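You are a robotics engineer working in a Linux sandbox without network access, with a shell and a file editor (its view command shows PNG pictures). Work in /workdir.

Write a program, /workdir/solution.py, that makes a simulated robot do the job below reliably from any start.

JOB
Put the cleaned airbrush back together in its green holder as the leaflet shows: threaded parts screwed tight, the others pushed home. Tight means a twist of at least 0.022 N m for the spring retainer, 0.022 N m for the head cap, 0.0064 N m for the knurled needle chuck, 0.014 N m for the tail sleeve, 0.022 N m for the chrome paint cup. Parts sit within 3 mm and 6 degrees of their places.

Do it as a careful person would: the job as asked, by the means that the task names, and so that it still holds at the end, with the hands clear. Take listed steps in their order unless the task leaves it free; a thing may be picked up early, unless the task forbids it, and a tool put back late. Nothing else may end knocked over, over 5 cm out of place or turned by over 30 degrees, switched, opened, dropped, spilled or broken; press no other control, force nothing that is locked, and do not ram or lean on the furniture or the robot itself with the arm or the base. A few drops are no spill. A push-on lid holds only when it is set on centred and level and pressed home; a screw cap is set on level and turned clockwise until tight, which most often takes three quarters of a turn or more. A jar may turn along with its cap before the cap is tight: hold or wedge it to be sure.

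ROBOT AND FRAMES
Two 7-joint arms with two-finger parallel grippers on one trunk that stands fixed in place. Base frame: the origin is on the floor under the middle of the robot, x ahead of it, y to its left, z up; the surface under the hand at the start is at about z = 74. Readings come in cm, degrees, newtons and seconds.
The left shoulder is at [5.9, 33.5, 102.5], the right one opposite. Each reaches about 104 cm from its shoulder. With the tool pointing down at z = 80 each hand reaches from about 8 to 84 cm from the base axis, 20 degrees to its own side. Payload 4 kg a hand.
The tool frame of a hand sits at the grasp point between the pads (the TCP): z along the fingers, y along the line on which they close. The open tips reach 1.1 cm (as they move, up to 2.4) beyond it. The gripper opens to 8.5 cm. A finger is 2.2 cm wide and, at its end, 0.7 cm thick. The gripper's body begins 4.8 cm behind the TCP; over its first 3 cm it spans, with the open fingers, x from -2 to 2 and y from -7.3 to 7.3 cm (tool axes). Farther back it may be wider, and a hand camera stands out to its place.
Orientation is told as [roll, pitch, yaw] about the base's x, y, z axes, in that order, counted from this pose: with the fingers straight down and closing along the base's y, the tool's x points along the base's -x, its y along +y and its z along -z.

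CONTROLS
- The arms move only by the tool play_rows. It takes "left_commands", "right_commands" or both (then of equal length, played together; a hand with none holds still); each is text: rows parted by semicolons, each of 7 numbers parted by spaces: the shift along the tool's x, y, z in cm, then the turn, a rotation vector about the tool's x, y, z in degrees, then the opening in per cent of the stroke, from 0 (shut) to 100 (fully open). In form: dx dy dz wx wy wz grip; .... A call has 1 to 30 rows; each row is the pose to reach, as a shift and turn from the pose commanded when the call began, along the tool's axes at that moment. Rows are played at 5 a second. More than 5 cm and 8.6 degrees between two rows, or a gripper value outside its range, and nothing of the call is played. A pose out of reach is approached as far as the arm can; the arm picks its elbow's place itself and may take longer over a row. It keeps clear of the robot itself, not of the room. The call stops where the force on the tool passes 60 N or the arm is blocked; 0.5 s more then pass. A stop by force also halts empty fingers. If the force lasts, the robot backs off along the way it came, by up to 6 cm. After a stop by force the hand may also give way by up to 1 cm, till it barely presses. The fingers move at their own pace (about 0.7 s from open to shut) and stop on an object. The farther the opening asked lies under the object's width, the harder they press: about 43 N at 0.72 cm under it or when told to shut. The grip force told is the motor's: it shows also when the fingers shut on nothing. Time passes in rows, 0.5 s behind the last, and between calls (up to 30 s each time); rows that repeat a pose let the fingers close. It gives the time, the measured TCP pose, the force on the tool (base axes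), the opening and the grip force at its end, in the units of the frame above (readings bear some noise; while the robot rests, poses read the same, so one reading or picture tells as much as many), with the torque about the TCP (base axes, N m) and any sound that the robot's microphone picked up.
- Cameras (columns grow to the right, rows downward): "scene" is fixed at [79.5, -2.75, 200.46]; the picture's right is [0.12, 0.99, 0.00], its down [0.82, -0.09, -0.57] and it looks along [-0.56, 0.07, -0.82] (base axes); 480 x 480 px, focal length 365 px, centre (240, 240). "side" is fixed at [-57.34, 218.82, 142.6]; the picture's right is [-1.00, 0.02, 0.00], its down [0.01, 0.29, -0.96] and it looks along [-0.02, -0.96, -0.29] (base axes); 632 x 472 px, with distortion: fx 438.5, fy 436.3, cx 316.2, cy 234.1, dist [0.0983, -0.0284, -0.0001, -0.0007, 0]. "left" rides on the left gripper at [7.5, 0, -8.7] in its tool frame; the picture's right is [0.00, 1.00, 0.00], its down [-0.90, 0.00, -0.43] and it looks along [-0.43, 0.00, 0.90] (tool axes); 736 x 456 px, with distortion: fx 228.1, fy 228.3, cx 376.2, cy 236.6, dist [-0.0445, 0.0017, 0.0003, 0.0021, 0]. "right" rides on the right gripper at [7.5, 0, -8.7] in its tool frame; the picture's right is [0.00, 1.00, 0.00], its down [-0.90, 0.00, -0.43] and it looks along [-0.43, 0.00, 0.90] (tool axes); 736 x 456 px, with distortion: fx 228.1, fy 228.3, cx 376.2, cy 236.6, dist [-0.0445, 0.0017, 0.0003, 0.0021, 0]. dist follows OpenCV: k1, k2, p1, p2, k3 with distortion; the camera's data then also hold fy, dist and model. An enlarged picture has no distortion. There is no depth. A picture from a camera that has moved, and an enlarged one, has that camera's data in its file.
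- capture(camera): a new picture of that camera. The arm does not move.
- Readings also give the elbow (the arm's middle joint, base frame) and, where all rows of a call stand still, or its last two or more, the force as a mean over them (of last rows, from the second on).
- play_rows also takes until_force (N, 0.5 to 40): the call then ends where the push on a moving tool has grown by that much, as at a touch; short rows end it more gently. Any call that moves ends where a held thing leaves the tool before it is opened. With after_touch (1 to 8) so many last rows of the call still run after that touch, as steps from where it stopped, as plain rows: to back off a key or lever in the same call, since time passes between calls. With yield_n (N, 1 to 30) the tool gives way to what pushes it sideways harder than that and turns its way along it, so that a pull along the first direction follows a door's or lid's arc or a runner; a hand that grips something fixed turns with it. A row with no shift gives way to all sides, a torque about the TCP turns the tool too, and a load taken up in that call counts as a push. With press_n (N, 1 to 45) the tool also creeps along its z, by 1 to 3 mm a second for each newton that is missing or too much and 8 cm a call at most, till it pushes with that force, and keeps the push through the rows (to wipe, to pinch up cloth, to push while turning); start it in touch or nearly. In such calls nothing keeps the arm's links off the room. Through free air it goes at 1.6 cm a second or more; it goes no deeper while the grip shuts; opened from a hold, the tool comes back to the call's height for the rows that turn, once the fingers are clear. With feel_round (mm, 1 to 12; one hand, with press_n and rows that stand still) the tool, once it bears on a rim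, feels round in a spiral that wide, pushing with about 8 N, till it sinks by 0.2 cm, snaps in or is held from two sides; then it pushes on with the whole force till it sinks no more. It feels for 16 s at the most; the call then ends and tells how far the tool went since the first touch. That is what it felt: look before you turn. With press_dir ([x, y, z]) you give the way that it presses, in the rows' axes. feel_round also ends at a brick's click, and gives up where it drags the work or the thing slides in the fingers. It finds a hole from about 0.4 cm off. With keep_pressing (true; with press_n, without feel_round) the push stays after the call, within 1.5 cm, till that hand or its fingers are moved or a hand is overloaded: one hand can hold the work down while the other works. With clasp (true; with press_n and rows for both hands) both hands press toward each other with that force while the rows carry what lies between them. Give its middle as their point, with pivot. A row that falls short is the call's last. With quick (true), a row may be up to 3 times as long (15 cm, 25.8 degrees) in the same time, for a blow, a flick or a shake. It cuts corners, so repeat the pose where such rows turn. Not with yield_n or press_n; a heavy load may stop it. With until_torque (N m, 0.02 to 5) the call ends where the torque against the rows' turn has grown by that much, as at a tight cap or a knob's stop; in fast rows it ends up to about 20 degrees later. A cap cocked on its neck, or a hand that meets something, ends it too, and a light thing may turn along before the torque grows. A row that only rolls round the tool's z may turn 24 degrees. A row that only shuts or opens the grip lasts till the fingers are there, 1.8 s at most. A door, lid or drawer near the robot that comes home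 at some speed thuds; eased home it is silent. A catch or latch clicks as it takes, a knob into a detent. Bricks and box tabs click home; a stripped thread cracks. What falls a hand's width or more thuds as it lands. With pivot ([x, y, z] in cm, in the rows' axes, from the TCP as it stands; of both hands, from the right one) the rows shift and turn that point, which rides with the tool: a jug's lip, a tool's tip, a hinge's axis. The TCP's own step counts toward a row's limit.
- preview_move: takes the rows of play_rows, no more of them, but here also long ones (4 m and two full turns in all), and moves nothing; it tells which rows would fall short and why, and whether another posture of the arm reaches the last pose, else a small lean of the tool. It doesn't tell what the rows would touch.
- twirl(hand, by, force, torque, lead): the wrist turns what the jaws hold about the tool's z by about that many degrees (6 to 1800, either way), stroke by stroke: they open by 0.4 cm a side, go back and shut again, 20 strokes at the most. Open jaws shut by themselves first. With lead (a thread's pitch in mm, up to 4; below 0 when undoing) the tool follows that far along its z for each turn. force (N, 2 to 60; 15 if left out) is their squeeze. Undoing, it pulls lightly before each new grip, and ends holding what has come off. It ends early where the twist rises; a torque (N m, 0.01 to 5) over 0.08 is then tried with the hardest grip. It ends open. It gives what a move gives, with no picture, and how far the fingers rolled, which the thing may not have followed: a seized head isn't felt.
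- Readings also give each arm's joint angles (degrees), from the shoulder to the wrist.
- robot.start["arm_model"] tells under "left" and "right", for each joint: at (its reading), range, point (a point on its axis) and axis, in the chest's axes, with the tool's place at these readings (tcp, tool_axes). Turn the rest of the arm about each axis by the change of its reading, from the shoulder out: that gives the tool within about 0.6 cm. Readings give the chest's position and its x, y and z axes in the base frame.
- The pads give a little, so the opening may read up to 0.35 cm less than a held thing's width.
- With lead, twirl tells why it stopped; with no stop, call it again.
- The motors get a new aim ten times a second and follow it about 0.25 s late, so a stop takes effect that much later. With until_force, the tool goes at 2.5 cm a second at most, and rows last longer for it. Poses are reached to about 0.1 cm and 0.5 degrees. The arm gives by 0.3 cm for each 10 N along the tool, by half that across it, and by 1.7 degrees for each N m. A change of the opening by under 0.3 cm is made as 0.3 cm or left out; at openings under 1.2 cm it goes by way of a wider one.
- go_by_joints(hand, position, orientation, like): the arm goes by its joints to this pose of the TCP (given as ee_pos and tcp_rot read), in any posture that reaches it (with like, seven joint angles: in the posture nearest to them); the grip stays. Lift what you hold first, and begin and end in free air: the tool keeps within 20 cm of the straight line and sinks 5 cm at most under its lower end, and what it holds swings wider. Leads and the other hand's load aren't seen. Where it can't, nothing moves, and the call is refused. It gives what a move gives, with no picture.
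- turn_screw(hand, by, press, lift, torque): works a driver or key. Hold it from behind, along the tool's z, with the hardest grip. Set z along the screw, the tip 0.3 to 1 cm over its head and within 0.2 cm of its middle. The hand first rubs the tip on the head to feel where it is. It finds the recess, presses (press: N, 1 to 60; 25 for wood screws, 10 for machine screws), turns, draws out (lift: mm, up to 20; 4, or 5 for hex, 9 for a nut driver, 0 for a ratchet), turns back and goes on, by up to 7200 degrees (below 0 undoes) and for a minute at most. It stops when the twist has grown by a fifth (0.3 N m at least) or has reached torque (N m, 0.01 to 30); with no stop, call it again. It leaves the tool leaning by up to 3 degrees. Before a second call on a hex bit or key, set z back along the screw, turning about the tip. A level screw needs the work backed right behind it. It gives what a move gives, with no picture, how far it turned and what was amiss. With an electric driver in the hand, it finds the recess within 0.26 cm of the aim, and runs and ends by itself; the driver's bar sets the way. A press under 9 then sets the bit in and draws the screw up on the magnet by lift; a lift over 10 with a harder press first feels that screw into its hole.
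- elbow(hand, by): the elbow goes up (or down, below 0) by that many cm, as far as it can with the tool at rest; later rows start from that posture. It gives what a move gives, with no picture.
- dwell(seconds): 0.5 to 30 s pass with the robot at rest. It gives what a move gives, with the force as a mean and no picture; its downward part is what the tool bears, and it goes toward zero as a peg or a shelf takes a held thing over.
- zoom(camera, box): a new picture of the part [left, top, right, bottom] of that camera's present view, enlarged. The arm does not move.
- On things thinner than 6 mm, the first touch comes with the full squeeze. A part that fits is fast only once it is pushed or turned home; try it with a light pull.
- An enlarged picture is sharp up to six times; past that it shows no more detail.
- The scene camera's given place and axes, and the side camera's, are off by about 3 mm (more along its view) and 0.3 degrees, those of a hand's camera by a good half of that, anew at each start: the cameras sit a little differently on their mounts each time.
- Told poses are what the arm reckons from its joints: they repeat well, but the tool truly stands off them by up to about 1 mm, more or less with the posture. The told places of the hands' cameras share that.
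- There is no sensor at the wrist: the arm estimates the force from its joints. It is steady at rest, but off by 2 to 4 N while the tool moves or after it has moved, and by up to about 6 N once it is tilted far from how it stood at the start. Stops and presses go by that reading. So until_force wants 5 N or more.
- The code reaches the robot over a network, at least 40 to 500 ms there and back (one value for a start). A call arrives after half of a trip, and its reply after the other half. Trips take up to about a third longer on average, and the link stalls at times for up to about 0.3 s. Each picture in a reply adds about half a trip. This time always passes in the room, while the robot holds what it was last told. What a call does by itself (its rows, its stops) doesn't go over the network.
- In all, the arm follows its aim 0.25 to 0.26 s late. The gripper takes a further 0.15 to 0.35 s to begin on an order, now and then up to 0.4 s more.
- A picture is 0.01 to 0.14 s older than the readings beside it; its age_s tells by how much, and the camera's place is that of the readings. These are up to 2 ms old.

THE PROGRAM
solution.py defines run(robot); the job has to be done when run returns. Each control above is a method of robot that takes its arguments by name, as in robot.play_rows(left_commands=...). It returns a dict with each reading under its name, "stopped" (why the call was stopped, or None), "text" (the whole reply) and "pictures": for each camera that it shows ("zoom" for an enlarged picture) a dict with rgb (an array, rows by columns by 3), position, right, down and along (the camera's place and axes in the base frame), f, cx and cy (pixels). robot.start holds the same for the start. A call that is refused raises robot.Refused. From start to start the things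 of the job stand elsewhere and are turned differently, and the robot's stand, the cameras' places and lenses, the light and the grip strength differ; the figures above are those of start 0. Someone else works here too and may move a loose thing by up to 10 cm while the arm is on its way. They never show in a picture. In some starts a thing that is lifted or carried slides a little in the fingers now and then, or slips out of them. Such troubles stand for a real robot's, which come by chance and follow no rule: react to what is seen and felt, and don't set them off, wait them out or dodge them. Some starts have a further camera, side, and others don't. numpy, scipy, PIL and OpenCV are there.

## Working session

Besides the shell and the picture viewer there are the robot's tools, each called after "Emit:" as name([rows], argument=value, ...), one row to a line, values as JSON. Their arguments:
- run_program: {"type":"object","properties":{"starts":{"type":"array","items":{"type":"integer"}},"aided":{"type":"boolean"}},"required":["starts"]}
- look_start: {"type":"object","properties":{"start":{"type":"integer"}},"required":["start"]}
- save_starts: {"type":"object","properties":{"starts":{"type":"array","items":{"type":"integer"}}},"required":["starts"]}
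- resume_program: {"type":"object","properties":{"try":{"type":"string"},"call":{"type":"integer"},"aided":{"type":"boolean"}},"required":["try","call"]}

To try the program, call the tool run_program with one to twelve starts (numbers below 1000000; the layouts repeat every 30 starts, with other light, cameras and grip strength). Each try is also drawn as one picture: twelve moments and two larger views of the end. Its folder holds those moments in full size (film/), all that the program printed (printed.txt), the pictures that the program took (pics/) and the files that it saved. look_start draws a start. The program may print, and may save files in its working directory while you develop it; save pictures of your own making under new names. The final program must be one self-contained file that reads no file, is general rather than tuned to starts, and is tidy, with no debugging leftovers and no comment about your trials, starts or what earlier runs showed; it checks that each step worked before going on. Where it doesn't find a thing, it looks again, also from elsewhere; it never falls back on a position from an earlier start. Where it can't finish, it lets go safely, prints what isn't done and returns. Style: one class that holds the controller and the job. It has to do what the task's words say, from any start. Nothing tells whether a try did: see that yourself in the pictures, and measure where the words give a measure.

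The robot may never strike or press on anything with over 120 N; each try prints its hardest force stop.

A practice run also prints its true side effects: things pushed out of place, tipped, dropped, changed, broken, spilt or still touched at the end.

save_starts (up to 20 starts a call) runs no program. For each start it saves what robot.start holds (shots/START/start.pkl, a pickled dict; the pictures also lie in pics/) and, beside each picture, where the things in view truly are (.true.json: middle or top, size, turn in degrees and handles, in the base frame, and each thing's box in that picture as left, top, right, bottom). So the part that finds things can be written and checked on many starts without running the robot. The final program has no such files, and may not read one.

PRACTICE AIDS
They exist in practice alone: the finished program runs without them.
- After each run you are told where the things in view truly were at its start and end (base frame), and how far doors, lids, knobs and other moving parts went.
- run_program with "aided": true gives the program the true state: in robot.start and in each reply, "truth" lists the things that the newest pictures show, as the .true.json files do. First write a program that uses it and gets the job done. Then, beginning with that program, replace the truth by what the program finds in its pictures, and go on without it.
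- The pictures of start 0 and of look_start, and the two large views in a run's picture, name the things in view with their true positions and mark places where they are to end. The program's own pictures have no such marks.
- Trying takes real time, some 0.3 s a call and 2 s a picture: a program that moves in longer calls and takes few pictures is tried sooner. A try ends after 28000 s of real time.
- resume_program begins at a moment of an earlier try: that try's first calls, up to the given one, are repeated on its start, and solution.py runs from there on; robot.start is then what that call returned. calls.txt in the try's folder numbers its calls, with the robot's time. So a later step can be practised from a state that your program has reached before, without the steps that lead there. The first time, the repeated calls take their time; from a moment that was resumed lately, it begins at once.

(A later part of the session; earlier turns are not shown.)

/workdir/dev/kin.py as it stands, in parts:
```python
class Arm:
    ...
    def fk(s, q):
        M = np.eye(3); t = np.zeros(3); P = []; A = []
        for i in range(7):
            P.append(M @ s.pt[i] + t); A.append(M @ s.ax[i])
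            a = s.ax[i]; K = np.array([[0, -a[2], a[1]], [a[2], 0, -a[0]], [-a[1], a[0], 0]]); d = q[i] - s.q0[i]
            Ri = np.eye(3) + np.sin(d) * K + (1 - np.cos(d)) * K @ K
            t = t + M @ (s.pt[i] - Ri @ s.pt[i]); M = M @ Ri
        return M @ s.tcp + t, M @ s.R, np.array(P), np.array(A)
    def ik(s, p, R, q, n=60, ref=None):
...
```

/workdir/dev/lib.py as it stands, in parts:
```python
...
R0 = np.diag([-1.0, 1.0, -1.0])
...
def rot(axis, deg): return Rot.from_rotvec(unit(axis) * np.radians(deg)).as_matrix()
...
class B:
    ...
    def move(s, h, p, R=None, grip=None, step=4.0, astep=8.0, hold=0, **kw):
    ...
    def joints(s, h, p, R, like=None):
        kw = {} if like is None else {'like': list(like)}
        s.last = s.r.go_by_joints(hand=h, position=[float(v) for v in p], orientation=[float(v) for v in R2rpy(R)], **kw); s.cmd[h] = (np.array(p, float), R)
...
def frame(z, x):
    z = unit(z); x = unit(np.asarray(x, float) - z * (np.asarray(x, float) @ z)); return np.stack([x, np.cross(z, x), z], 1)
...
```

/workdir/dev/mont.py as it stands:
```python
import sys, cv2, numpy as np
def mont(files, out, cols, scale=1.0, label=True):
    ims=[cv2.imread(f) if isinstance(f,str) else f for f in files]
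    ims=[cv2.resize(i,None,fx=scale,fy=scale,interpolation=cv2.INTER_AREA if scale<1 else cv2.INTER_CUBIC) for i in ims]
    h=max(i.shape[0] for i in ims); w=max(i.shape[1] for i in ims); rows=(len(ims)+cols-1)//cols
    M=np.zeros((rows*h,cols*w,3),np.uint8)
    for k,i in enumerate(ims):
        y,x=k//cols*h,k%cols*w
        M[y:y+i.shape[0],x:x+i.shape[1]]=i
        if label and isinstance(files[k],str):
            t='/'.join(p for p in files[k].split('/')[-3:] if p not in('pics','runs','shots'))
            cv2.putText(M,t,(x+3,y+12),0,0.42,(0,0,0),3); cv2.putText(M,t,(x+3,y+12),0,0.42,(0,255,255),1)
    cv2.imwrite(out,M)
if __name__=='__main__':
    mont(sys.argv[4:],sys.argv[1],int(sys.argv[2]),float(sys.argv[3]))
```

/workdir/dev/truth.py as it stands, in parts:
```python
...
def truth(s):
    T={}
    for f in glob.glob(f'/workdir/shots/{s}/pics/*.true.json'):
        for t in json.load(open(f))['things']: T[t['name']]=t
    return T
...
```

```bash
cd /workdir; d=$(ls -d runs/* | tail -1); head -24 $d/printed.txt | cut -c1-150; python3 dev/mont.py v/a.png 2 0.8 $d/trig_*.png
```

```text
dz t 103.0 right [43.05, -10.41, 83.81] [0.2, -0.1, 89.7] F [-1.5, 0.6, -0.1] T [-0.34, -0.32, -0.02] w 3.41 0.1
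gripped t 104.5 right [43.04, -10.41, 83.81] [0.2, -0.1, 89.7] F [-1.7, 0.52, -0.21] T [-0.32, -0.33, -0.02] w 1.27 44.2 q [66.5, 41.9, 55.2, 107.2, -
dz 84.0 t 106.2 right [43.0, -10.37, 84.0] [0.2, -0.1, 89.7] F [-1.39, 0.41, -1.23] T [-0.33, -0.37, -0.04] w 1.27 44.4
dz 84.3 t 107.8 right [43.02, -10.41, 84.33] [0.2, -0.2, 89.7] F [-1.0, 0.85, -1.31] T [-0.31, -0.18, -0.14] w 1.27 44.0
dz 84.6 t 109.3 right [43.03, -10.37, 84.61] [0.2, 0.0, 89.7] F [-1.66, -0.14, -0.99] T [-0.27, -0.41, -0.08] w 1.27 43.9
dz 85.0 t 111.2 right [43.01, -10.39, 85.02] [0.2, -0.1, 89.7] F [-1.52, 0.99, -1.94] T [-0.5, -0.3, -0.11] w 1.27 44.1
      true airbrush holder [43.0, -11.5, 78.5] -90.0 0 [74.9, 82.2]
      true bare airbrush barrel [43.0, -11.0, 81.8] 166.0 90 [79.8, 83.9]
at trigger t 127.5 right [32.5, -23.04, 80.0] [0.0, 0.0, 89.8] F [-2.4, 2.1, -0.9] T [-0.53, -0.34, 0.07] w 2.57 0.0 q [56.5, 31.5, 48.9, 136.7, -49.6
gripped t 129.4 right [32.51, -22.96, 79.95] [0.0, 0.0, 89.8] F [-2.32, 1.78, -1.16] T [-0.59, -0.49, -0.07] w 1.21 20.6 q [56.5, 31.6, 48.8, 136.7, -
dz 0.3 t 131.0 right [32.47, -22.91, 80.32] [0.0, 0.1, 89.8] F [-3.47, 0.59, -1.04] T [-0.42, -0.75, 0.05] w 1.21 20.7
dz 0.6 t 132.3 right [32.46, -22.91, 80.62] [0.0, 0.0, 89.8] F [-2.39, 1.6, -0.2] T [-0.41, -0.59, 0.0] w 1.21 20.4
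dz 1.0 t 134.0 right [32.51, -22.85, 81.02] [0.0, 0.0, 89.8] F [-1.0, 0.62, -1.0] T [-0.22, -0.15, 0.01] w 1.21 20.8
dz 2.0 t 136.7 right [32.44, -22.91, 82.04] [0.0, 0.0, 89.8] F [-2.28, 1.01, -0.34] T [-0.34, -0.18, 0.07] w 1.21 20.8
      true bare airbrush barrel [43.0, -11.0, 80.6] 102.0 90 [78.6, 82.7]
      true trigger button [43.0, -11.5, 84.3] -90.0 6 [83.2, 85.4]
dz 2.0 t 152.1 right [43.02, -11.47, 86.77] [0.0, 0.1, 89.8] F [-1.09, 1.66, 0.46] T [-0.37, -0.17, 0.17] w 1.21 20.9
dz 1.8 t 153.7 right [43.01, -11.46, 86.62] [0.0, 0.1, 89.8] F [-1.63, 1.37, -0.94] T [-0.2, -0.57, 0.06] w 1.21 20.8
dz 1.6 t 155.2 right [43.01, -11.45, 86.39] [0.1, 0.1, 89.8] F [-1.49, 0.64, -0.83] T [-0.36, -0.34, 0.05] w 1.21 20.9
dz 1.4 t 156.6 right [43.03, -11.44, 86.37] [0.0, 0.0, 89.8] F [-1.87, 0.47, 3.14] T [-0.38, -0.34, 0.07] w 1.21 21.2
dz 1.2 t 158.2 right [43.03, -11.45, 86.22] [0.1, -0.1, 89.8] F [-2.29, 0.33, 4.44] T [-0.24, -0.43, 0.01] w 1.21 20.7
dz 1.0 t 159.8 right [43.06, -11.44, 86.19] [0.0, -0.1, 89.8] F [-3.24, 0.82, 8.22] T [-0.27, -0.41, 0.0] w 1.21 20.6
   >> heard: snap
dz 0.8 t 161.3 right [43.11, -11.44, 86.02] [-0.2, 0.0, 89.8] F [-2.35, -0.33, 10.55] T [-0.35, -0.36, 0.04] w 1.21 20.5
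```

View /workdir/v/a.png

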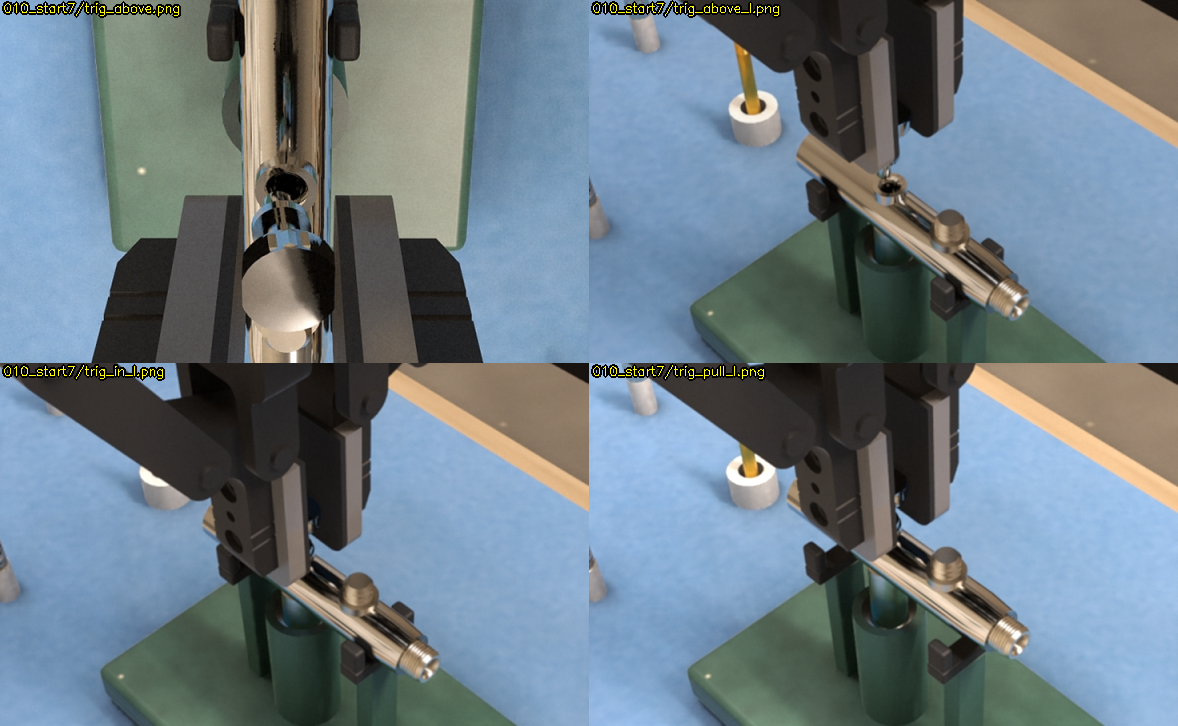

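```bash
cd /workdir; cat > dev/k1.py <<'EOF'
exec(open('dev/lib.py').read()); exec(open('dev/kin.py').read())
np.set_printoptions(precision=0, suppress=True, linewidth=200)
st=pickle.load(open('shots/0/start.pkl','rb'))
A={h:Arm(st['arm_model'][h],np.array([0,0,102.49])) for h in('left','right')}
def path(h,q,poses):
    a=A[h]; out=[]
    for p,R in poses:
        p0,R0_,_,_=a.fk(q); rv=Rot.from_matrix(R0_.T@R).as_rotvec(); ok=True
        for k in range(1,13):
            q,o=a.ik(p0+(np.array(p)-p0)*k/12,R0_@Rot.from_rotvec(rv*k/12).as_matrix(),q); ok&=o
        out.append((np.degrees(q),ok,a.fk(q)[2][3]))
    return out
Z=lambda d: rot([0,0,1],d)@R0
for bx,by in((40,-11.5),(42,8.5),(57,0),(52,-6.5)):
    print('board',bx,by)
    for h,s in(('right',1),('left',-1)):
        H=np.array([bx-9.5,by+2,82]); W=frame([0,s,0],[0,0,1])
        poses=[([45,-25*s,100],Z(0)),([45,-25*s,100],Z(120*s)),([45,-25*s,100],Z(200*s)),([bx-2.5,by-18*s,80],Z(270*s)),(H+[0,-18*s,12],W),(H+[0,-18*s,0],W),(H+[0,-5*s,0],W),(H+[0,-5*s,12],W),(H+[0,0,12],Z(270*s)),(H+[0,0,2],Z(270*s))]
        for (q,ok,e),n in list(zip(path(h,A[h].q0,poses),'a b c pick up far near up2 top steady'.split()))[3:]:
            if n not in('up','up2','top'):print('  ',h,n,q,ok,e)
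EOF
python3 dev/k1.py; grep -n "" runs/010_start7/calls.txt | tail -10
```

```text
board 40 -11.5
   right pick [  8.  27.   3. 130.  -3.  23.  87.] True [ 25. -31. 140.]
   right far [-68.  82. -27. 114. -26.  65. 162.] True [ 21. -72. 109.]
   right near [-60.  92. -36. 126. -37.  40. 170.] True [ 26. -70. 102.]
   right steady [ 20.  27. -31. 122.  23.  36.  23.] True [ 24. -27. 140.]
   left pick [ -2.  85. -99. 110.  82.  97. -19.] True [ 48.  36. 107.]
   left far [-74. 126. -66. 128.  52.  30.  78.] True [15. 66. 78.]
   left near [-40. 118. -60. 128.  62.  -8.  68.] True [34. 58. 83.]
   left steady [ 43.  41. -27.  94.  22.  51.  11.] True [ 26.  15. 135.]
board 42 8.5
   right pick [ 35.  34.   0. 113.  -0.  33.  55.] True [ 26. -20. 137.]
   right far [-61. 109. -55. 126.  -8.  19. 136.] True [ 25. -68.  89.]
   right near [-40. 122. -66. 125.  -8.  -2. 137.] True [ 33. -57.  81.]
   right steady [62. 39.  5. 90. -4. 50. 35.] True [ 19. -10. 135.]
   left pick [ -32.   91. -107.  124.   81.  105.   -2.] True [ 41.  57. 102.]
   left far [-94. 126. -83. 109.  38.  75.  84.] True [ 2. 67. 78.]
   left near [-83. 126. -72. 122.  45.  48.  82.] True [ 9. 67. 78.]
   left steady [  0.  37. -57. 120.  45.  47.   5.] True [ 31.  34. 136.]
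board 57 0
   right pick [18. 43.  2. 92. -2. 45. 74.] True [ 33. -25. 133.]
   right far [-47.  88. -43.  98. -37.  57. 150.] True [ 34. -64. 104.]
   right near [-36.  94. -52. 102. -46.  39. 157.] True [ 39. -59. 100.]
   right steady [38. 43. -3. 82.  2. 54. 48.] True [ 29. -16. 133.]
   left pick [ -18.   88. -101.   91.   88.  101.   17.] True [ 46.  47. 104.]
   left far [-65. 126. -94.  95.  39.  63.  84.] True [19. 65. 78.]
   left near [-52. 126. -89. 101.  42.  43.  81.] True [26. 61. 78.]
   left steady [  7.  54. -56.  87.  47.  65.  17.] True [ 39.  30. 128.]
board 52 -6.5
   right pick [ 12.  37.   2. 106.  -2.  37.  81.] True [ 31. -28. 136.]
   right far [-55.  84. -36. 102. -35.  64. 154.] True [ 30. -67. 107.]
   right near [-45.  91. -45. 110. -45.  44. 162.] True [ 35. -63. 102.]
   right steady [ 32.  35.  -9. 100.   8.  46.  45.] True [ 27. -21. 137.]
   left pick [ -11.   87. -100.   96.   86.  100.    5.] True [ 47.  42. 105.]
   left far [-66. 126. -84. 108.  41.  49.  82.] True [19. 65. 78.]
   left near [-48. 126. -82. 111.  47.  27.  78.] True [28. 59. 78.]
   left steady [ 20.  50. -47.  86.  40.  61.  14.] True [ 36.  23. 130.]
96:96 163.0 s play_rows
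97:97 164.3 s play_rows
98:98 165.9 s play_rows
99:99 166.1 s zoom
100:100 168.1 s play_rows
101:101 169.7 s play_rows
102:102 171.3 s play_rows
103:103 172.7 s play_rows
104:104 174.4 s play_rows
105:105 174.7 s zoom
```

```bash
cd /workdir; cat > dev/e1.py <<'EOF'
def run(robot):
    b = B(robot); np.set_printoptions(precision=0, suppress=True)
    Z = lambda d: rot([0,0,1], d) @ R0
    def mv(h, p, R, tag):
        try: b.move(h, p, R, hold=2)
        except SystemError: pass
        print(h, tag, np.array(b.last[h + '_joint angles']), np.array(b.last[h + '_elbow']))
    for h, s, o in (('right', 1, 'left'), ('left', -1, 'right')):
        b.joints(o, [45, 35 * s, 110], Z(180)); b.joints(h, [45, -25 * s, 105], Z(180), like=[0,30,0,90,0,60,0])
        for bx, by in ((40, -11.5), (42, 8.5), (57, 0)):
            print('board', bx, by)
            H = np.array([bx - 9.5, by + 2, 97])
            W = lambda t: frame([0, s, 0], [-np.sin(np.radians(t)), 0, np.cos(np.radians(t))])
            mv(h, [bx - 2.5, by - 18 * s, 97], Z(180), 'pick')
            mv(h, H + [0, -18 * s, 0], W(-90), 'far -90')
            mv(h, H + [0, -5 * s, 0], W(-45), 'near -45')
            mv(h, H + [0, -5 * s, 0], W(-10), 'near -10')
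            mv(h, H + [0, -5 * s, 0], W(20), 'near 20')
            mv(h, H + [0, -5 * s, 0], W(-90), 'near -90')
            mv(h, [bx - 2.5, by - 18 * s, 97], Z(180), 'pick')
    robot.capture(camera='scene')
EOF
cat dev/lib.py dev/e1.py > solution.py
```

```text
(no output)
```

Emit:
run_program(starts=[7])

```text
start 7: the program ran to its end; ended at 134 s after 47 calls; force stops 0; side effects: none; picture: runs/011_start7/film.png
truly, at the start (base frame, cm): airbrush holder middle [43.0, -11.5, 78.5], turned -90.0 degrees; bare airbrush barrel middle [32.7, -11.8, 75.5], turned 0.0 degrees; return spring middle [46.5, -23.0, 77.0], turned -90.0 degrees; trigger button middle [32.5, -23.0, 77.1], turned -90.0 degrees; needle tube middle [39.5, -23.0, 77.1], turned -90.0 degrees; spring retainer middle [32.5, -30.0, 76.9], turned -90.0 degrees; brass nozzle middle [36.0, 0.0, 77.3], turned -90.0 degrees; head cap middle [44.0, 0.0, 77.2], turned -90.0 degrees; long needle middle [39.5, -36.9, 80.8], turned -90.0 degrees; knurled needle chuck middle [39.5, -30.0, 77.1], turned -90.0 degrees; tail sleeve middle [46.5, -30.0, 77.7], turned -90.0 degrees; chrome paint cup middle [41.3, 6.8, 76.0], turned 75.0 degrees; paint cup lid middle [53.5, -14.4, 75.8], turned -143.0 degrees; airbrush board middle [42.0, -11.5, 76.7], turned -90.0 degrees; airbrush leaflet middle [70.2, -2.8, 87.3], turned -98.0 degrees; orange t-shirt middle [67.3, -65.2, 77.6], its own corners (two of the hem, then the upper outer ends) [[67.8, -73.1, 74.5], [66.9, -65.9, 74.5], [77.1, -60.2, 74.5], [59.6, -70.7, 74.5]], the middle of its top edge [69.6, -56.8, 74.9], 21% lying open
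truly, at the end (base frame, cm): airbrush holder middle [43.0, -11.5, 78.5], turned -90.0 degrees; bare airbrush barrel middle [32.7, -11.8, 75.5], turned 0.0 degrees; return spring middle [46.5, -23.0, 77.0], turned -90.0 degrees; trigger button middle [32.5, -23.0, 77.1], turned -90.0 degrees; needle tube middle [39.5, -23.0, 77.1], turned -90.0 degrees; spring retainer middle [32.5, -30.0, 76.9], turned -90.0 degrees; head cap middle [44.0, 0.0, 77.2], turned -90.0 degrees; long needle middle [39.5, -36.9, 80.8], turned -90.0 degrees; knurled needle chuck middle [39.5, -30.0, 77.1], turned -90.0 degrees; tail sleeve middle [46.5, -30.0, 77.7], turned -90.0 degrees; chrome paint cup middle [41.3, 6.8, 76.0], turned 75.0 degrees; paint cup lid middle [53.5, -14.4, 75.8], turned -143.0 degrees; airbrush leaflet middle [70.2, -2.8, 87.3], turned -98.0 degrees; airbrush board middle [42.0, -11.5, 76.7], turned -90.0 degrees
 51. -102.  109. -130.  -87.  111.] [ 29.  56. 129.]
left far -90 [ -86.  122. -110.  119. -146.  -72.  148.] [ 7. 69. 81.]
left near -45 [ -70.  126. -109.  133. -125.  -51.  175.] [16. 66. 78.]
   >> left hand out of reach, approached as far as the arm can: row 1 (row 1: joint 2, 7 at its end (1 is at the shoulder); short by 0.1 cm and 7.0 degrees)
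ABORT t 110.3 left [32.47, 15.44, 97.08] [89.4, 44.9, 179.8] F [3.6, 7.1, 0.9] T [0.36, -0.04, -0.67] w 8.53 0.1 q [-69.9, 125.9, -108.6, 133.3, -124.9, -51.0, 174.9]
left near -10 [ -70.  126. -109.  133. -125.  -51.  175.] [16. 66. 78.]
   >> left hand out of reach, approached as far as the arm can: row 1 (row 1: joint 2, 7 at its end (1 is at the shoulder); short by 0.2 cm and 6.0 degrees)
ABORT t 111.3 left [32.47, 15.36, 97.27] [88.7, 46.4, 179.3] F [3.1, 7.0, 1.2] T [0.44, 0.0, -0.76] w 8.53 0.0 q [-69.4, 125.3, -109.2, 133.5, -124.5, -50.9, 175.5]
left near 20 [ -69.  125. -109.  134. -124.  -51.  176.] [17. 66. 79.]
left near -90 [ -73.  118.  -98.  133. -135.  -43.  143.] [16. 69. 83.]
left pick [ -45.   44.  -96.  110. -135.  -80.  117.] [ 26.  54. 133.]
board 57 0
left pick [ -18.   53.  -80.   79. -128.  -88.  124.] [ 37.  45. 128.]
left far -90 [ -62.  114. -106.  104. -146.  -57.  157.] [23. 68. 86.]
   >> the left upper arm leant on something, up to 23 N
left near -45 [ -41.  126. -121.  111. -114.  -52.  175.] [31. 57. 78.]
   >> left hand out of reach, approached as far as the arm can: row 1 (row 1: joint 2, 7 at its end (1 is at the shoulder); short by 0.2 cm and 7.0 degrees) | the left upper arm leant on something, up to 20 N
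ABORT t 126.4 left [47.53, 7.14, 97.31] [89.2, 45.2, -179.8] F [2.7, 7.1, 0.6] T [0.36, -0.1, -0.53] w 8.53 0.2 q [-41.4, 125.7, -120.6, 111.4, -114.0, -52.1, 175.2]
left near -10 [ -41.  126. -121.  111. -114.  -52.  175.] [31. 57. 78.]
   >> left hand out of reach, approached as far as the arm can: row 1 (row 1: joint 2, 7 at its end (1 is at the shoulder); short by 0.2 cm and 6.0 degrees) | the left upper arm leant on something, up to 20 N
ABORT t 127.4 left [47.43, 6.91, 97.39] [89.0, 46.2, -180.0] F [2.5, 5.7, 0.7] T [0.39, -0.1, -0.54] w 8.53 0.1 q [-41.1, 125.6, -120.7, 111.6, -113.6, -51.9, 175.6]
left near 20 [ -41.  126. -121.  112. -114.  -52.  176.] [31. 57. 78.]
   >> the left upper arm leant on something, up to 7 N
left near -90 [ -46.  118. -107.  110. -128.  -42.  142.] [31. 61. 84.]
left pick [ -19.   57.  -86.   78. -123.  -92.  121.] [ 39.  45. 126.]
```

```bash
cd /workdir; d=$(ls -d runs/* | tail -1); cut -c1-150 $d/printed.txt | grep -v ABORT | head -34
```

```text
board 40 -11.5
right pick [ -5.   7. -12. 114.   2.  59.  -8.] [ 11. -34. 144.]
right far -90 [-57.  54. -14. 124. -41.  85.  79.] [ 24. -62. 127.]
right near -45 [-53.  61. -34. 137. -58.  58. 129.] [ 28. -62. 123.]
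right near -10 [-58.  65. -42. 137. -54.  51. 159.] [ 26. -65. 121.]
right near 20 [-68.  78. -60. 137. -38.  35. 167.] [ 21. -71. 112.]
right near -90 [-56.  62. -38. 137. -56.  55.  82.] [ 26. -64. 122.]
right pick [-23.   9. -33. 114.   6.  59. -13.] [ 11. -36. 144.]
board 42 8.5
right pick [  8.  23. -38.  98.  15.  64. -50.] [ 22. -32. 141.]
right far -90 [-58.  94. -76. 138. -21.  12.  35.] [ 27. -69. 100.]
right near -45 [-32. 102. -82. 137.   3. -16.  56.] [ 40. -56.  94.]
right near -10 [-32.  98. -79. 137.  18. -16.  75.] [ 41. -56.  97.]
right near 20 [-31.  94. -76. 137.  33. -18.  89.] [ 42. -55. 100.]
right near -90 [-32. 106. -86. 137. -19. -17.  34.] [ 40. -55.  91.]
right pick [ 14.  21. -29.  99.  11.  63. -46.] [ 20. -30. 142.]
board 57 0
right pick [  3.  33. -24.  79.  13.  71. -28.] [ 28. -32. 138.]
right far -90 [-55.  77. -62. 107. -34.  51.  41.] [ 29. -67. 112.]
right near -45 [-43.  90. -77. 111. -24.  25.  76.] [ 36. -63. 103.]
right near -10 [-44.  95. -82. 111.  -7.  23.  96.] [ 35. -63. 100.]
right near 20 [-44.  98. -86. 111.   7.  23. 112.] [ 35. -63.  97.]
right near -90 [-42.  83. -69. 111. -42.  30.  47.] [ 37. -61. 108.]
right pick [  5.  32. -19.  79.  11.  71. -26.] [ 28. -32. 138.]
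board 40 -11.5
left pick [ 25.  20. -20.  98.   8.  63. -48.] [ 19.  28. 142.]
left far -90 [-60.  89. -69. 141. -45.  16.  62.] [ 26.  70. 104.]
left near -45 [-33. 109. -87. 141. -21. -20.  82.] [39. 56. 90.]
left near -10 [-33. 105. -83. 141.  -5. -19. 101.] [40. 56. 92.]
left near 20 [-33. 100. -80. 141.   8. -19. 117.] [40. 56. 95.]
left near -90 [-33. 116. -93. 140. -41. -26.  58.] [38. 55. 85.]
left pick [  -7.   48.  -88.   97. -132.  -83.   93.] [ 36.  38. 131.]
board 42 8.5
left pick [ -43.   51. -102.  109. -130.  -87.  111.] [ 29.  56. 129.]
```

```bash
cd /workdir; mkdir -p src; cat > src/00_head.py <<'EOF'
"""Puts the airbrush back together in its holder, in the order of the leaflet.

Lengths are in cm, angles in degrees and forces in N; places are in the base
frame unless a name or comment says otherwise.
"""
import cv2
import numpy as np
from scipy import ndimage, optimize
from scipy.spatial.transform import Rotation

X, Y, Z = np.eye(3)
HANDS = ("left", "right")
OTHER = {"left": "right", "right": "left"}
SIDE = {"left": 1, "right": -1}
TOOL_DOWN = np.diag([-1.0, 1.0, -1.0])
STROKE = 8.5
CAMERA_AT = np.array([7.5, 0.0, -8.7])
CAMERA_AXES = np.array([[0.0, 1.0, 0.0], [-0.9026, 0.0, -0.4305], [-0.4305, 0.0, 0.9026]]).T


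class Trouble(Exception):
    """A step did not work out."""


def unit(v):
    v = np.asarray(v, float)
    return v / np.linalg.norm(v)


def turn(axis, degrees):
    return Rotation.from_rotvec(unit(axis) * degrees, degrees=True).as_matrix()


def frame(z, x):
    """The axes whose z is the one given and whose x lies nearest to the one given."""
    z = unit(z)
    x = unit(np.asarray(x, float) - z * np.dot(x, z))
    return np.stack([x, np.cross(z, x), z], axis=1)


def angle_between(a, b):
    return float(np.degrees(np.arccos(np.clip(unit(a) @ unit(b), -1, 1))))


def tip_reach(width):
    """How far the finger tips stand beyond the TCP at this opening."""
    return np.sqrt(5.7 ** 2 - (width / 2 - 0.535) ** 2) - 3.28

EOF
cat > src/10_motion.py <<'EOF'

class AirbrushJob:
    """The two arms, their cameras and the steps of the job."""

    def __init__(self, robot):
        self.robot = robot
        self.now = robot.start
        self.aim = {h: self.pose(h) for h in HANDS}
        self.opening = {h: min(STROKE, self.width(h)) for h in HANDS}
        self.mount = {h: np.zeros(6) for h in HANDS}
        self.lens = {h: robot.start["pictures"][h] for h in HANDS}
        self.arm = {h: self.arm_sizes(h) for h in HANDS}
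        self.sounds = []

    # ------------------------------------------------------------------ readings

    def call(self, control, **arguments):
        reply = getattr(self.robot, control)(**arguments)
        if "left_ee_pos" in reply:
            self.now = reply
        self.sounds += [line for line in reply["text"].splitlines() if line.startswith("heard")]
        return reply

    def pose(self, hand):
        rotation = Rotation.from_euler("xyz", self.now[hand + "_tcp_rot"], degrees=True)
        return np.array(self.now[hand + "_ee_pos"], float), rotation.as_matrix() @ TOOL_DOWN

    def width(self, hand):
        return self.now[hand + "_width"]

    def force(self, hand):
        return np.array(self.now.get(hand + "_mean force", self.now[hand + "_wrist_force"]), float)

    # ------------------------------------------------------------------ postures

    def arm_sizes(self, hand):
        model = self.robot.start["arm_model"][hand]
        points = np.array(model["point"]) + self.robot.start["chest position"]
        tcp = np.array(model["tcp"]) + self.robot.start["chest position"]
        lengths = np.linalg.norm([points[3] - points[1], points[5] - points[3], tcp - points[5]], axis=1)
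        tool = self.link_axes(hand, model["at"])[-1].T @ np.array(model["tool_axes"]).T
        return dict(shoulder=points[1], lengths=lengths, range=np.array(model["range"]), tool=np.round(tool))

    @staticmethod
    def link_axes(hand, joints):
        """The axes of the upper arm, the forearm and the hand."""
        q = np.array(joints, float) * [-SIDE[hand], 1, SIDE[hand], 1, SIDE[hand], 1, SIDE[hand]]
        upper = Rotation.from_euler("ZYZ", q[:3], degrees=True).as_matrix()
        fore = upper @ turn(Y, q[3])
        return upper, fore, fore @ Rotation.from_euler("ZYZ", q[4:], degrees=True).as_matrix()

    def arm_points(self, hand, joints):
        """Elbow, wrist and TCP, and the tool's axes."""
        arm, links = self.arm[hand], self.link_axes(hand, joints)
        steps = [axes[:, 2] * length for axes, length in zip(links, arm["lengths"])]
        return arm["shoulder"] + np.cumsum(steps, axis=0), links[-1] @ arm["tool"]

    def postures(self, hand, place, axes):
        """Joint angles that reach a pose with the elbow high, each with a cost."""
        arm, side = self.arm[hand], SIDE[hand]
        upper, fore, tool = arm["lengths"]
        line = place - axes[:, 2] * tool - arm["shoulder"]
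        span = np.linalg.norm(line)
        cosine = (span ** 2 - upper ** 2 - fore ** 2) / (2 * upper * fore)
        if abs(cosine) > 0.97:
            return []
        along = (span ** 2 + upper ** 2 - fore ** 2) / (2 * span)
        high = frame(line, Z)[:, 0] * np.sqrt(upper ** 2 - along ** 2)
        found = []
        for swivel in range(-50, 51, 10):
            elbow = unit(line) * along + turn(line, swivel) @ high
            if (arm["shoulder"] + elbow)[2] < 100 or side * (arm["shoulder"] + elbow)[1] > self.elbow_room(hand):
                continue
            first = frame(elbow, line - elbow)
            second = first @ turn(Y, np.degrees(np.arccos(cosine)))
            shoulder = self.zyz(first)
            wrist = self.zyz(second.T @ axes @ arm["tool"].T)
            for flip in (0, 1):
                q = np.r_[shoulder, np.degrees(np.arccos(cosine)), wrist * [1, 1 - 2 * flip, 1] + [180 * flip, 0, 180 * flip]]
                q = (q * [-side, 1, side, 1, side, 1, side] + 180) % 360 - 180
                margin = np.minimum(q - arm["range"][:, 0], arm["range"][:, 1] - q)
                if margin.min() > 3:
                    cost = (swivel / 40) ** 2 + np.sum(np.maximum(0, 1 - margin / 35) ** 2) * 4 + max(0, 1 - abs(q[5]) / 25) * 2
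                    found.append((cost, q))
        return found

    @staticmethod
    def zyz(m):
        return np.degrees([np.arctan2(m[1, 2], m[0, 2]), np.arccos(np.clip(m[2, 2], -1, 1)), np.arctan2(m[2, 1], -m[2, 0])])

    def elbow_room(self, hand):
        """How far the elbow may stand out to its own side."""
        return 62

    def best_posture(self, hand, place, axes, roll=0):
        """The cheapest posture, with room to roll the tool that far either way."""
        here = np.array(self.now[hand + "_joint angles"])
        options = [(cost + np.abs(q - here).max() / 300, tuple(q)) for cost, q in self.postures(hand, place, axes)
                   if abs(q[6]) + roll < 172]
        return min(options) if options else (np.inf, None)

    # -------------------------------------------------------------------- moving

    def play(self, hand, poses, opening=None, **options):
        """Plays poses given in the base frame. Tells whether a touch or twist ended them."""
        if opening is not None:
            self.opening[hand] = float(np.clip(opening, 0, STROKE))
        for first in range(0, len(poses), 30):
            (place, axes), batch = self.aim[hand], poses[first:first + 30]
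            rows = [[*(axes.T @ (p - place)), *Rotation.from_matrix(axes.T @ r).as_rotvec(degrees=True),
                     self.opening[hand] / STROKE * 100] for p, r in batch]
            text = ";".join(" ".join(f"{value:.4f}" for value in row) for row in rows)
            reply = self.call("play_rows", **{hand + "_commands": text}, **options)
            short = f"{hand} hand out of reach" in reply["text"]
            if short or reply["stopped"] or "press_n" in options:
                self.aim[hand] = self.pose(hand)
            else:
                self.aim[hand] = batch[-1]
            if short:
                raise Trouble(f"the {hand} hand can't reach its aim")
            if reply["stopped"]:
                if "as was asked" not in reply["stopped"]:
                    raise Trouble(reply["stopped"])
                return True
        return False

    def move(self, hand, place=None, axes=None, opening=None, step=3.0, swing=8.0, rest=0, **options):
        """A straight move with at most step and swing a row, then rows at rest."""
        start, start_axes = self.aim[hand]
        place = start if place is None else np.array(place, float)
        axes = start_axes if axes is None else axes
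        rotation = Rotation.from_matrix(start_axes.T @ axes).as_rotvec(degrees=True)
        count = int(np.ceil(max(np.linalg.norm(place - start) / step, np.linalg.norm(rotation) / swing, 1e-6)))
        shares = list(np.arange(1, count + 1) / count) + [1.0] * rest
        poses = [(start + (place - start) * s, start_axes @ Rotation.from_rotvec(rotation * s, degrees=True).as_matrix())
                 for s in shares]
        return self.play(hand, poses, opening, **options)

    def settle(self, hand, place, axes=None, within=0.03, step=1.0):
        """Goes to a pose in free air and trims the aim till the readings agree with it."""
        place = np.array(place, float)
        axes = self.aim[hand][1] if axes is None else axes
        self.move(hand, place, axes, step=step, rest=2)
        for _ in range(7):
            at, at_axes = self.pose(hand)
            slant = Rotation.from_matrix(axes @ at_axes.T)
            if np.linalg.norm(place - at) <= within and np.degrees(slant.magnitude()) < 0.35:
                break
            aim, aim_axes = self.aim[hand]
            self.move(hand, aim + 0.7 * (place - at), Rotation.from_rotvec(slant.as_rotvec() * 0.7).as_matrix() @ aim_axes, rest=2)

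    def travel(self, hand, place, axes, roll=0):
        """Goes through free air by the joints, into a posture with the elbow high."""
        place = np.array(place, float)
        posture = self.best_posture(hand, place, axes, roll)[1]
        if posture is None:
            raise Trouble(f"no posture of the {hand} arm reaches {np.round(place)}")
        angles = Rotation.from_matrix(axes @ TOOL_DOWN).as_euler("xyz", degrees=True)
        try:
            reply = self.call("go_by_joints", hand=hand, position=place.tolist(), orientation=angles.tolist(),
                              like=[float(q) for q in posture])
        except self.robot.Refused as refusal:
            raise Trouble(str(refusal))
        self.aim[hand] = self.pose(hand) if reply["stopped"] else (place, axes)
        if reply["stopped"]:
            raise Trouble(reply["stopped"])

    def set_opening(self, hand, opening):
        self.move(hand, opening=opening)

    # ------------------------------------------------------------------- cameras

    def mounted(self, hand, place, axes, mount=None):
        """A hand camera's told place and axes, corrected for how it sits on its mount."""
        mount = self.mount[hand] if mount is None else mount
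        return place + axes @ mount[:3], axes @ Rotation.from_rotvec(mount[3:], degrees=True).as_matrix()

    def as_view(self, hand, picture):
        told = np.array(picture["position"], float), frame(picture["along"], picture["right"])
        place, axes = self.mounted(hand, *told)
        return dict(rgb=picture["rgb"], place=place, axes=axes, told=told, dist=picture.get("dist"),
                    focal=np.array([picture["f"], picture.get("fy", picture["f"])]),
                    centre=np.array([picture["cx"], picture["cy"]]))

    @staticmethod
    def project(view, points):
        local = (np.asarray(points, float) - view["place"]) @ view["axes"]
        flat = local[..., :2] / np.maximum(local[..., 2:], 1e-3)
        if view["dist"] is not None:
            k1, k2, p1, p2, k3 = view["dist"]
            x, y = flat[..., 0], flat[..., 1]
            r2 = x * x + y * y
            radial = 1 + r2 * (k1 + r2 * (k2 + r2 * k3))
            flat = np.stack([x * radial + 2 * p1 * x * y + p2 * (r2 + 2 * x * x),
                             y * radial + p1 * (r2 + 2 * y * y) + 2 * p2 * x * y], axis=-1)
        return flat * view["focal"] + view["centre"]

    def look(self, hand, point=None, times=6.0):
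        """A picture of a hand's camera: the whole, or enlarged around a point."""
        if point is None:
            return self.as_view(hand, self.call("capture", camera=hand)["pictures"][hand])
        place, axes = self.pose(hand)
        lens = dict(self.lens[hand], position=place + axes @ CAMERA_AT,
                    right=axes @ CAMERA_AXES[:, 0], along=axes @ CAMERA_AXES[:, 2])
        size = np.array(lens["rgb"].shape[1::-1])
        half = size / times / 2
        middle = np.clip(self.project(self.as_view(hand, lens), point), half, size - half)
        box = [int(round(value)) for value in (*(middle - half), *(middle + half))]
        return self.as_view(hand, self.call("zoom", camera=hand, box=box)["pictures"]["zoom"])
EOF
cat > dev/dbg.py <<'EOF'

import pickle, sys, types
np.set_printoptions(precision=2, suppress=True, linewidth=200)
_START = pickle.load(open('/workdir/shots/7/start.pkl', 'rb')) if False else None
class Dev(AirbrushJob):
    ncall = 0
    def __init__(s, robot):
        if 'arm_model' not in robot.start: robot.start['arm_model'] = ARM_MODEL
        robot.start.setdefault('pictures', {})
        for h in HANDS:
            if h not in robot.start['pictures']:
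                robot.start['pictures'][h] = dict(LENS, rgb=np.zeros((456, 736, 3), np.uint8))
        s.truth = {}
        super().__init__(robot)
    def call(s, control, **kw):
        r = super().call(control, **kw); s.ncall += 1
        for t in r.get('truth', []): s.truth[t['name']] = t
        if control not in ('zoom', 'capture'):
            out = [l for l in r['text'].split('\n') if l and not l.startswith(('t:', 'left_', 'right_', 'chest', 'left joints allow', 'right joints allow', 'stops so far')) and 'as was asked' not in l]
            if out: print('   >>', s.ncall, ' | '.join(out)[:300])
        return r
    def say(s, h, tag='', q=False):
        L = s.now; print(tag, '#%d' % s.ncall, h[0], L[h + '_ee_pos'], 'F', np.round(s.force(h), 1), 'T', L[h + '_ft_torque'], 'w', L[h + '_width'], round(L[h + '_finger_force']), *([L[h + '_tcp_rot'], np.round(L[h + '_joint angles'])] if q else []))
    def shot(s, h, P, times=6, name=None):
        v = s.look(h, P, times)
        if name:
            cv2.imwrite(name + '.png', v['rgb'][:, :, ::-1]); pickle.dump((v, dict(s.truth), {k: s.pose(k) for k in HANDS}), open(name + '.pkl', 'wb'))
        return v
    def tr(s, *names):
        for n, t in s.truth.items():
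            if any(k in n for k in names): print('      true', n, t['centre'], t['yaw'], t['tilt'])
EOF
python3 - <<'EOF'
import pickle
s=pickle.load(open('/workdir/shots/7/start.pkl','rb'))
p=s['pictures']['left']
open('/workdir/dev/consts.py','w').write('ARM_MODEL = %r\nLENS = %r\n'%(s['arm_model'],dict(f=p['f'],fy=p['fy'],cx=p['cx'],cy=p['cy'],dist=list(map(float,p['dist'])))))
for i in range(6):
    s=pickle.load(open(f'/workdir/shots/{i}/start.pkl','rb'))
    print([(p['f'],p['fy'],p['cx'],p['cy'],list(p['dist'])[0],p['rgb'].shape) for h,p in s['pictures'].items() if h in('left','right')])
EOF
cat > dev/mk.sh <<'EOF'
#!/bin/bash
cd /workdir; cat src/[0-8]*.py dev/consts.py dev/dbg.py $1 > solution.py; python3 -m py_compile solution.py
EOF
chmod +x dev/mk.sh
cat > dev/k1.py <<'EOF'
import glob
exec(''.join(open(f).read() for f in sorted(glob.glob('src/[0-8]*.py'))+['dev/consts.py','dev/dbg.py']))
r=types.SimpleNamespace(start=pickle.load(open('shots/0/start.pkl','rb'))); j=Dev(r)
np.set_printoptions(precision=0)
for h in HANDS: print(j.arm[h]['tool'].ravel(), j.arm_points(h,r.start[h+'_joint angles'])[0], r.start[h+'_ee_pos'], j.best_posture(h,*j.pose(h)))
for bx,by in((40,-11.5),(42,8.5),(57,0)):
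    for h,s in(('right',1),('left',-1)):
        H=np.array([bx-9.5,by+2,82]); W=frame([0,s,0],Z)
        for n,p,R in (('far',H+[0,-18*s,0],W),('farup',H+[0,-12*s,15],W),('near',H+[0,-5*s,0],W),('steady',H+[0,0,2],frame(-Z,Y*s))):
            c,q=j.best_posture(h,p,R,80 if n!='steady' else 0); print(bx,by,h,n,round(c,2),np.array(q),j.arm_points(h,q)[0][0] if q else '')
EOF
python3 dev/k1.py
```

```text
[(228.1, 228.3, 376.2, 236.6, np.float64(-0.0445), (456, 736, 3)), (228.1, 228.3, 376.2, 236.6, np.float64(-0.0445), (456, 736, 3))]
[(228.1, 228.3, 376.2, 236.6, np.float64(-0.0445), (456, 736, 3)), (228.1, 228.3, 376.2, 236.6, np.float64(-0.0445), (456, 736, 3))]
[(228.1, 228.3, 376.2, 236.6, np.float64(-0.0445), (456, 736, 3)), (228.1, 228.3, 376.2, 236.6, np.float64(-0.0445), (456, 736, 3))]
[(228.1, 228.3, 376.2, 236.6, np.float64(-0.0445), (456, 736, 3)), (228.1, 228.3, 376.2, 236.6, np.float64(-0.0445), (456, 736, 3))]
[(228.1, 228.3, 376.2, 236.6, np.float64(-0.0445), (456, 736, 3)), (228.1, 228.3, 376.2, 236.6, np.float64(-0.0445), (456, 736, 3))]
[(228.1, 228.3, 376.2, 236.6, np.float64(-0.0445), (456, 736, 3)), (228.1, 228.3, 376.2, 236.6, np.float64(-0.0445), (456, 736, 3))]
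[-1. -0.  0.  0. -1.  0.  0.  0.  1.] [[ 20.  35. 142.]
 [ 44.  16. 137.]
 [ 44.  16. 106.]] [43.33, 15.45, 106.24] (np.float64(0.25157398468069514), (np.float64(4.565099643041549), np.float64(16.142586669651593), np.float64(-28.638059956223202), np.float64(86.33183665351635), np.float64(7.78851982274341), np.float64(79.51018363846225), np.float64(146.5291852999008)))
[-1.  0. -0. -0. -1.  0. -0.  0.  1.] [[ 23. -22. 139.]
 [ 49. -36. 131.]
 [ 50. -36. 100.]] [50.35, -35.91, 99.47] (np.float64(1.0392687048303815), (np.float64(34.177297946910414), np.float64(29.76200088138731), np.float64(58.287691534701054), np.float64(90.83398670471627), np.float64(-26.0908076528859), np.float64(74.03657581907257), np.float64(-151.99391933283883)))
40 -11.5 right far 0.86 [-39.  76.   9. 115. 132. -89.  14.] [ 38. -59. 112.]
40 -11.5 right farup 2.21 [-47.  53. -12. 132. 130. -80.  -3.] [ 29. -58. 128.]
40 -11.5 right near 1.58 [-26.  80.   0. 127. 114. -78.  25.] [ 43. -52. 110.]
40 -11.5 right steady 1.21 [ 45.  23.  -0. 123.   0.  34.  45.] [ 18. -22. 141.]
40 -11.5 left far 1.85 [-14.  81.   0. 130. 102. -83.  31.] [ 46.  43. 109.]
40 -11.5 left farup inf None 
40 -11.5 left near 2.01 [  9.  82.  -8. 130.  78. -88.  32.] [ 47.  27. 109.]
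40 -11.5 left steady 0.37 [60. 38.  0. 93.  0. 49. 30.] [ 19.  11. 136.]
42 8.5 right far 1.68 [-11.  80.   0. 128. 100. -85.  28.] [ 47. -41. 110.]
42 8.5 right farup 3.65 [ -7.  54. -12. 141.  87. -81.  14.] [ 40. -38. 127.]
42 8.5 right near 1.71 [ 10.  80.  -8. 127.  77. -88.  28.] [ 47. -27. 110.]
42 8.5 right steady 0.61 [59. 40.  0. 90.  0. 51. 31.] [ 20. -10. 135.]
42 8.5 left far 0.6 [-44.  75.   0. 111. 134. -85.   5.] [ 35.  62. 113.]
42 8.5 left farup 1.65 [-46.  53. -12. 128. 129. -82.  -6.] [ 29.  58. 128.]
42 8.5 left near 1.15 [-26.  78.   0. 124. 114. -81.  20.] [ 43.  52. 111.]
42 8.5 left steady 0.72 [ 41.  24.   0. 121.   0.  35.  49.] [ 19.  22. 141.]
57 0 right far 0.6 [-25.  76.  -9. 100. 113. -83.  -8.] [ 43. -51. 113.]
57 0 right farup 0.61 [-19.  54. -12. 112. 104. -84. -16.] [ 39. -44. 127.]
57 0 right near 0.58 [ -8.  75.  -9. 104.  95. -81.  -1.] [ 47. -39. 113.]
57 0 right steady 0.67 [41. 43.  0. 82.  0. 54. 49.] [ 28. -15. 133.]
57 0 left far 0.65 [-29.  76.  -9.  97. 118. -85. -11.] [ 42.  53. 113.]
57 0 left farup 0.66 [-24.  55. -12. 109. 109. -86. -19.] [ 37.  47. 127.]
57 0 left near 0.6 [-13.  75.  -9. 103. 101. -82.  -3.] [ 46.  43. 113.]
57 0 left steady 0.3 [37. 41.  0. 87.  0. 52. 53.] [ 28.  17. 134.]
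```

```bash
cd /workdir; cat > dev/e1.py <<'EOF'
def run(robot):
    j = Dev(robot); L, R = 'left', 'right'
    j.set_opening(R, 3.5); j.move(R, [43, -11.5, 90]); j.move(L, [48, 15, 100]); j.travel(L, [45, 20, 102], frame(-Z, X))
    j.settle(R, [43.0, -11.2, 81.1]); j.set_opening(R, 0); j.say(R, 'tube gripped')
    j.move(R, [43, -11.2, 81.8], step=0.3); j.move(R, [32.5, -9.2, 81.8], step=1.0); j.move(R, [32.5, -9.2, 81.0], step=0.2, rest=2); j.set_opening(R, 3.5); j.move(R, [32.5, -9.2, 98])
    j.shot(R, [32.5,-9.5,82], 4); j.tr('holder', 'barrel', 'trigger')
    j.travel(R, [39.5, -23, 97], frame(-Z, Y)); j.say(R, 'over tube', 1)
    j.travel(L, [32.5, -9.0, 97], frame(-Z, -Y)); j.move(L, [32.5, -9.0, 88], opening=3); j.settle(L, [32.5, -9.0, 83.9]); j.say(L, 'steady'); j.set_opening(L, 0); j.say(L, 'steady', 1)
    j.move(R, [39.5, -23, 86], opening=2); j.settle(R, [39.5, -23, 80.7]); j.shot(R, [39.5, -23, 78], 6, 'a_pick'); j.set_opening(R, 0); j.say(R, 'gripped'); j.shot(R, [39.5, -23, 78], 6, 'b_picked')
    j.move(R, [39.5, -23, 83], step=0.5); j.move(R, [39.5, -23, 97]); 
    W = frame(Y, Z)
    j.travel(R, [38, -20, 96], W, 80); j.say(R, 'level', 1)
    j.move(R, [32.5, -20, 90]); j.settle(R, [32.5, -18.8, 82.05]); j.say(R, 'in line', 1)
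    j.shot(R, [32.5, -13, 82], 6, 'c_line_r'); j.shot(L, [32.5, -13.5, 82], 5, 'd_line_l'); j.tr('barrel', 'tube')
    j.settle(R, [32.5, -18.8, 82.05], frame(Y, -X)); j.say(R, 'rolled', 1)
    j.shot(R, [32.5, -13, 82], 6, 'e_line_r'); j.shot(L, [32.5, -13.5, 82], 5, 'f_line_l'); j.tr('barrel', 'tube')
    j.settle(R, [32.5, -18.8, 82.05], W); j.say(R, 'back', 1)
EOF
dev/mk.sh dev/e1.py
```

```text
(no output)
```

Emit:
resume_program(try="runs/010_start7", call=100, aided=true)

```text
start 7: the program crashed; ended at 209 s after 16 calls; force stops 0; side effects: none; picture: runs/012_start7/film.png
truly, at the start (base frame, cm): airbrush holder middle [43.0, -11.5, 78.5], turned -90.0 degrees; bare airbrush barrel middle [32.7, -11.8, 75.5], turned 0.0 degrees; return spring middle [46.5, -23.0, 77.0], turned -90.0 degrees; trigger button middle [32.5, -23.0, 77.1], turned -90.0 degrees; needle tube middle [39.5, -23.0, 77.1], turned -90.0 degrees; spring retainer middle [32.5, -30.0, 76.9], turned -90.0 degrees; brass nozzle middle [36.0, 0.0, 77.3], turned -90.0 degrees; head cap middle [44.0, 0.0, 77.2], turned -90.0 degrees; long needle middle [39.5, -36.9, 80.8], turned -90.0 degrees; knurled needle chuck middle [39.5, -30.0, 77.1], turned -90.0 degrees; tail sleeve middle [46.5, -30.0, 77.7], turned -90.0 degrees; chrome paint cup middle [41.3, 6.8, 76.0], turned 75.0 degrees; paint cup lid middle [53.5, -14.4, 75.8], turned -143.0 degrees; airbrush board middle [42.0, -11.5, 76.7], turned -90.0 degrees; airbrush leaflet middle [70.2, -2.8, 87.3], turned -98.0 degrees; orange t-shirt middle [67.3, -65.2, 77.6], its own corners (two of the hem, then the upper outer ends) [[67.8, -73.1, 74.5], [66.9, -65.9, 74.5], [77.1, -60.2, 74.5], [59.6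, -70.7, 74.5]], the middle of its top edge [69.6, -56.8, 74.9], 21% lying open
truly, at the end (base frame, cm): airbrush holder middle [33.0, -9.8, 78.5], turned -90.0 degrees; bare airbrush barrel middle [33.0, -9.3, 80.6], turned 94.0 degrees; return spring middle [46.5, -23.0, 77.0], turned -90.0 degrees; trigger button middle [33.0, -9.8, 83.3], turned -90.0 degrees; needle tube middle [39.5, -23.0, 77.1], turned -90.0 degrees; spring retainer middle [32.5, -30.0, 76.9], turned -90.0 degrees; brass nozzle middle [36.0, 0.0, 77.3], turned -90.0 degrees; head cap middle [44.0, 0.0, 77.2], turned -90.0 degrees; long needle middle [39.5, -36.9, 80.8], turned -90.0 degrees; knurled needle chuck middle [39.5, -30.0, 77.1], turned -90.0 degrees; tail sleeve middle [46.5, -30.0, 77.7], turned -90.0 degrees; chrome paint cup middle [41.3, 6.9, 76.1], turned 75.0 degrees; paint cup lid middle [53.5, -14.4, 75.8], turned -143.0 degrees; airbrush board middle [42.0, -11.5, 76.7], turned -90.0 degrees; airbrush leaflet middle [70.2, -2.8, 87.3], turned -98.0 degrees
tube gripped #8 r [43.11, -11.2, 81.1] F [0.5 2.1 0.8] T [-0.36, -0.14, -0.15] w 1.83 44
      true airbrush holder [33.0, -9.8, 78.5] -90.0 0
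      true bare airbrush barrel [33.0, -9.3, 80.6] 94.0 90
      true trigger button [33.0, -9.8, 83.3] -90.0 0
over tube #15 r [39.5, -22.99, 96.97] F [-2.6  0.8 -1.1] T [-0.24, -0.42, 0.0] w 3.53 0 [-0.2, 0.1, -90.1] [ 17.  11.   0. 110.  -0.  60.  74.]
Traceback (most recent call last):
  File "solution.py", line 208, in travel
    reply = self.call("go_by_joints", hand=hand, position=place.tolist(), orientation=angles.tolist(),
  File "solution.py", line 275, in call
    r = super().call(control, **kw); s.ncall += 1
  File "solution.py", line 66, in call
    reply = getattr(self.robot, control)(**arguments)
Refused: it found no way there; nothing moved

During handling of the above exception, another exception occurred:

Traceback (most recent call last):
  File "solution.py", line 298, in run
    j.travel(L, [32.5, -9.0, 97], frame(-Z, -Y)); j.move(L, [32.5, -9.0, 88], opening=3); j.settle(L, [32.5, -9.0, 83.9]); j.say(L, 'steady'); j.set_opening(L, 0); j.say(L, 'steady', 1)
    ~~~~~~~~^^^^^^^^^^^^^^^^^^^^^^^^^^^^^^^^^^^^
  File "solution.py", line 211, in travel
    raise Trouble(str(refusal))
<run_path>.Trouble: it found no way there; nothing moved
```

```bash
cd /workdir; d=$(ls -d runs/* | tail -1); rm -f v/a.png; python3 dev/mont.py v/a.png 2 1 $d/[a-f]_*.png
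```

```text
[ WARN:0@0.008] global loadsave.cpp:275 findDecoder imread_('runs/012_start7/[a-f]_*.png'): can't open/read file: check file path/integrity
Traceback (most recent call last):
  File "/workdir/dev/mont.py", line 15, in <module>
    mont(sys.argv[4:],sys.argv[1],int(sys.argv[2]),float(sys.argv[3]))
    ~~~~^^^^^^^^^^^^^^^^^^^^^^^^^^^^^^^^^^^^^^^^^^^^^^^^^^^^^^^^^^^^^^
  File "/workdir/dev/mont.py", line 4, in mont
    ims=[cv2.resize(i,None,fx=scale,fy=scale,interpolation=cv2.INTER_AREA if scale<1 else cv2.INTER_CUBIC) for i in ims]
         ~~~~~~~~~~^^^^^^^^^^^^^^^^^^^^^^^^^^^^^^^^^^^^^^^^^^^^^^^^^^^^^^^^^^^^^^^^^^^^^^^^^^^^^^^^^^^^^^^
cv2.error: OpenCV(4.12.0) /io/opencv/modules/imgproc/src/resize.cpp:4208: error: (-215:Assertion failed) !ssize.empty() in function 'resize'
```

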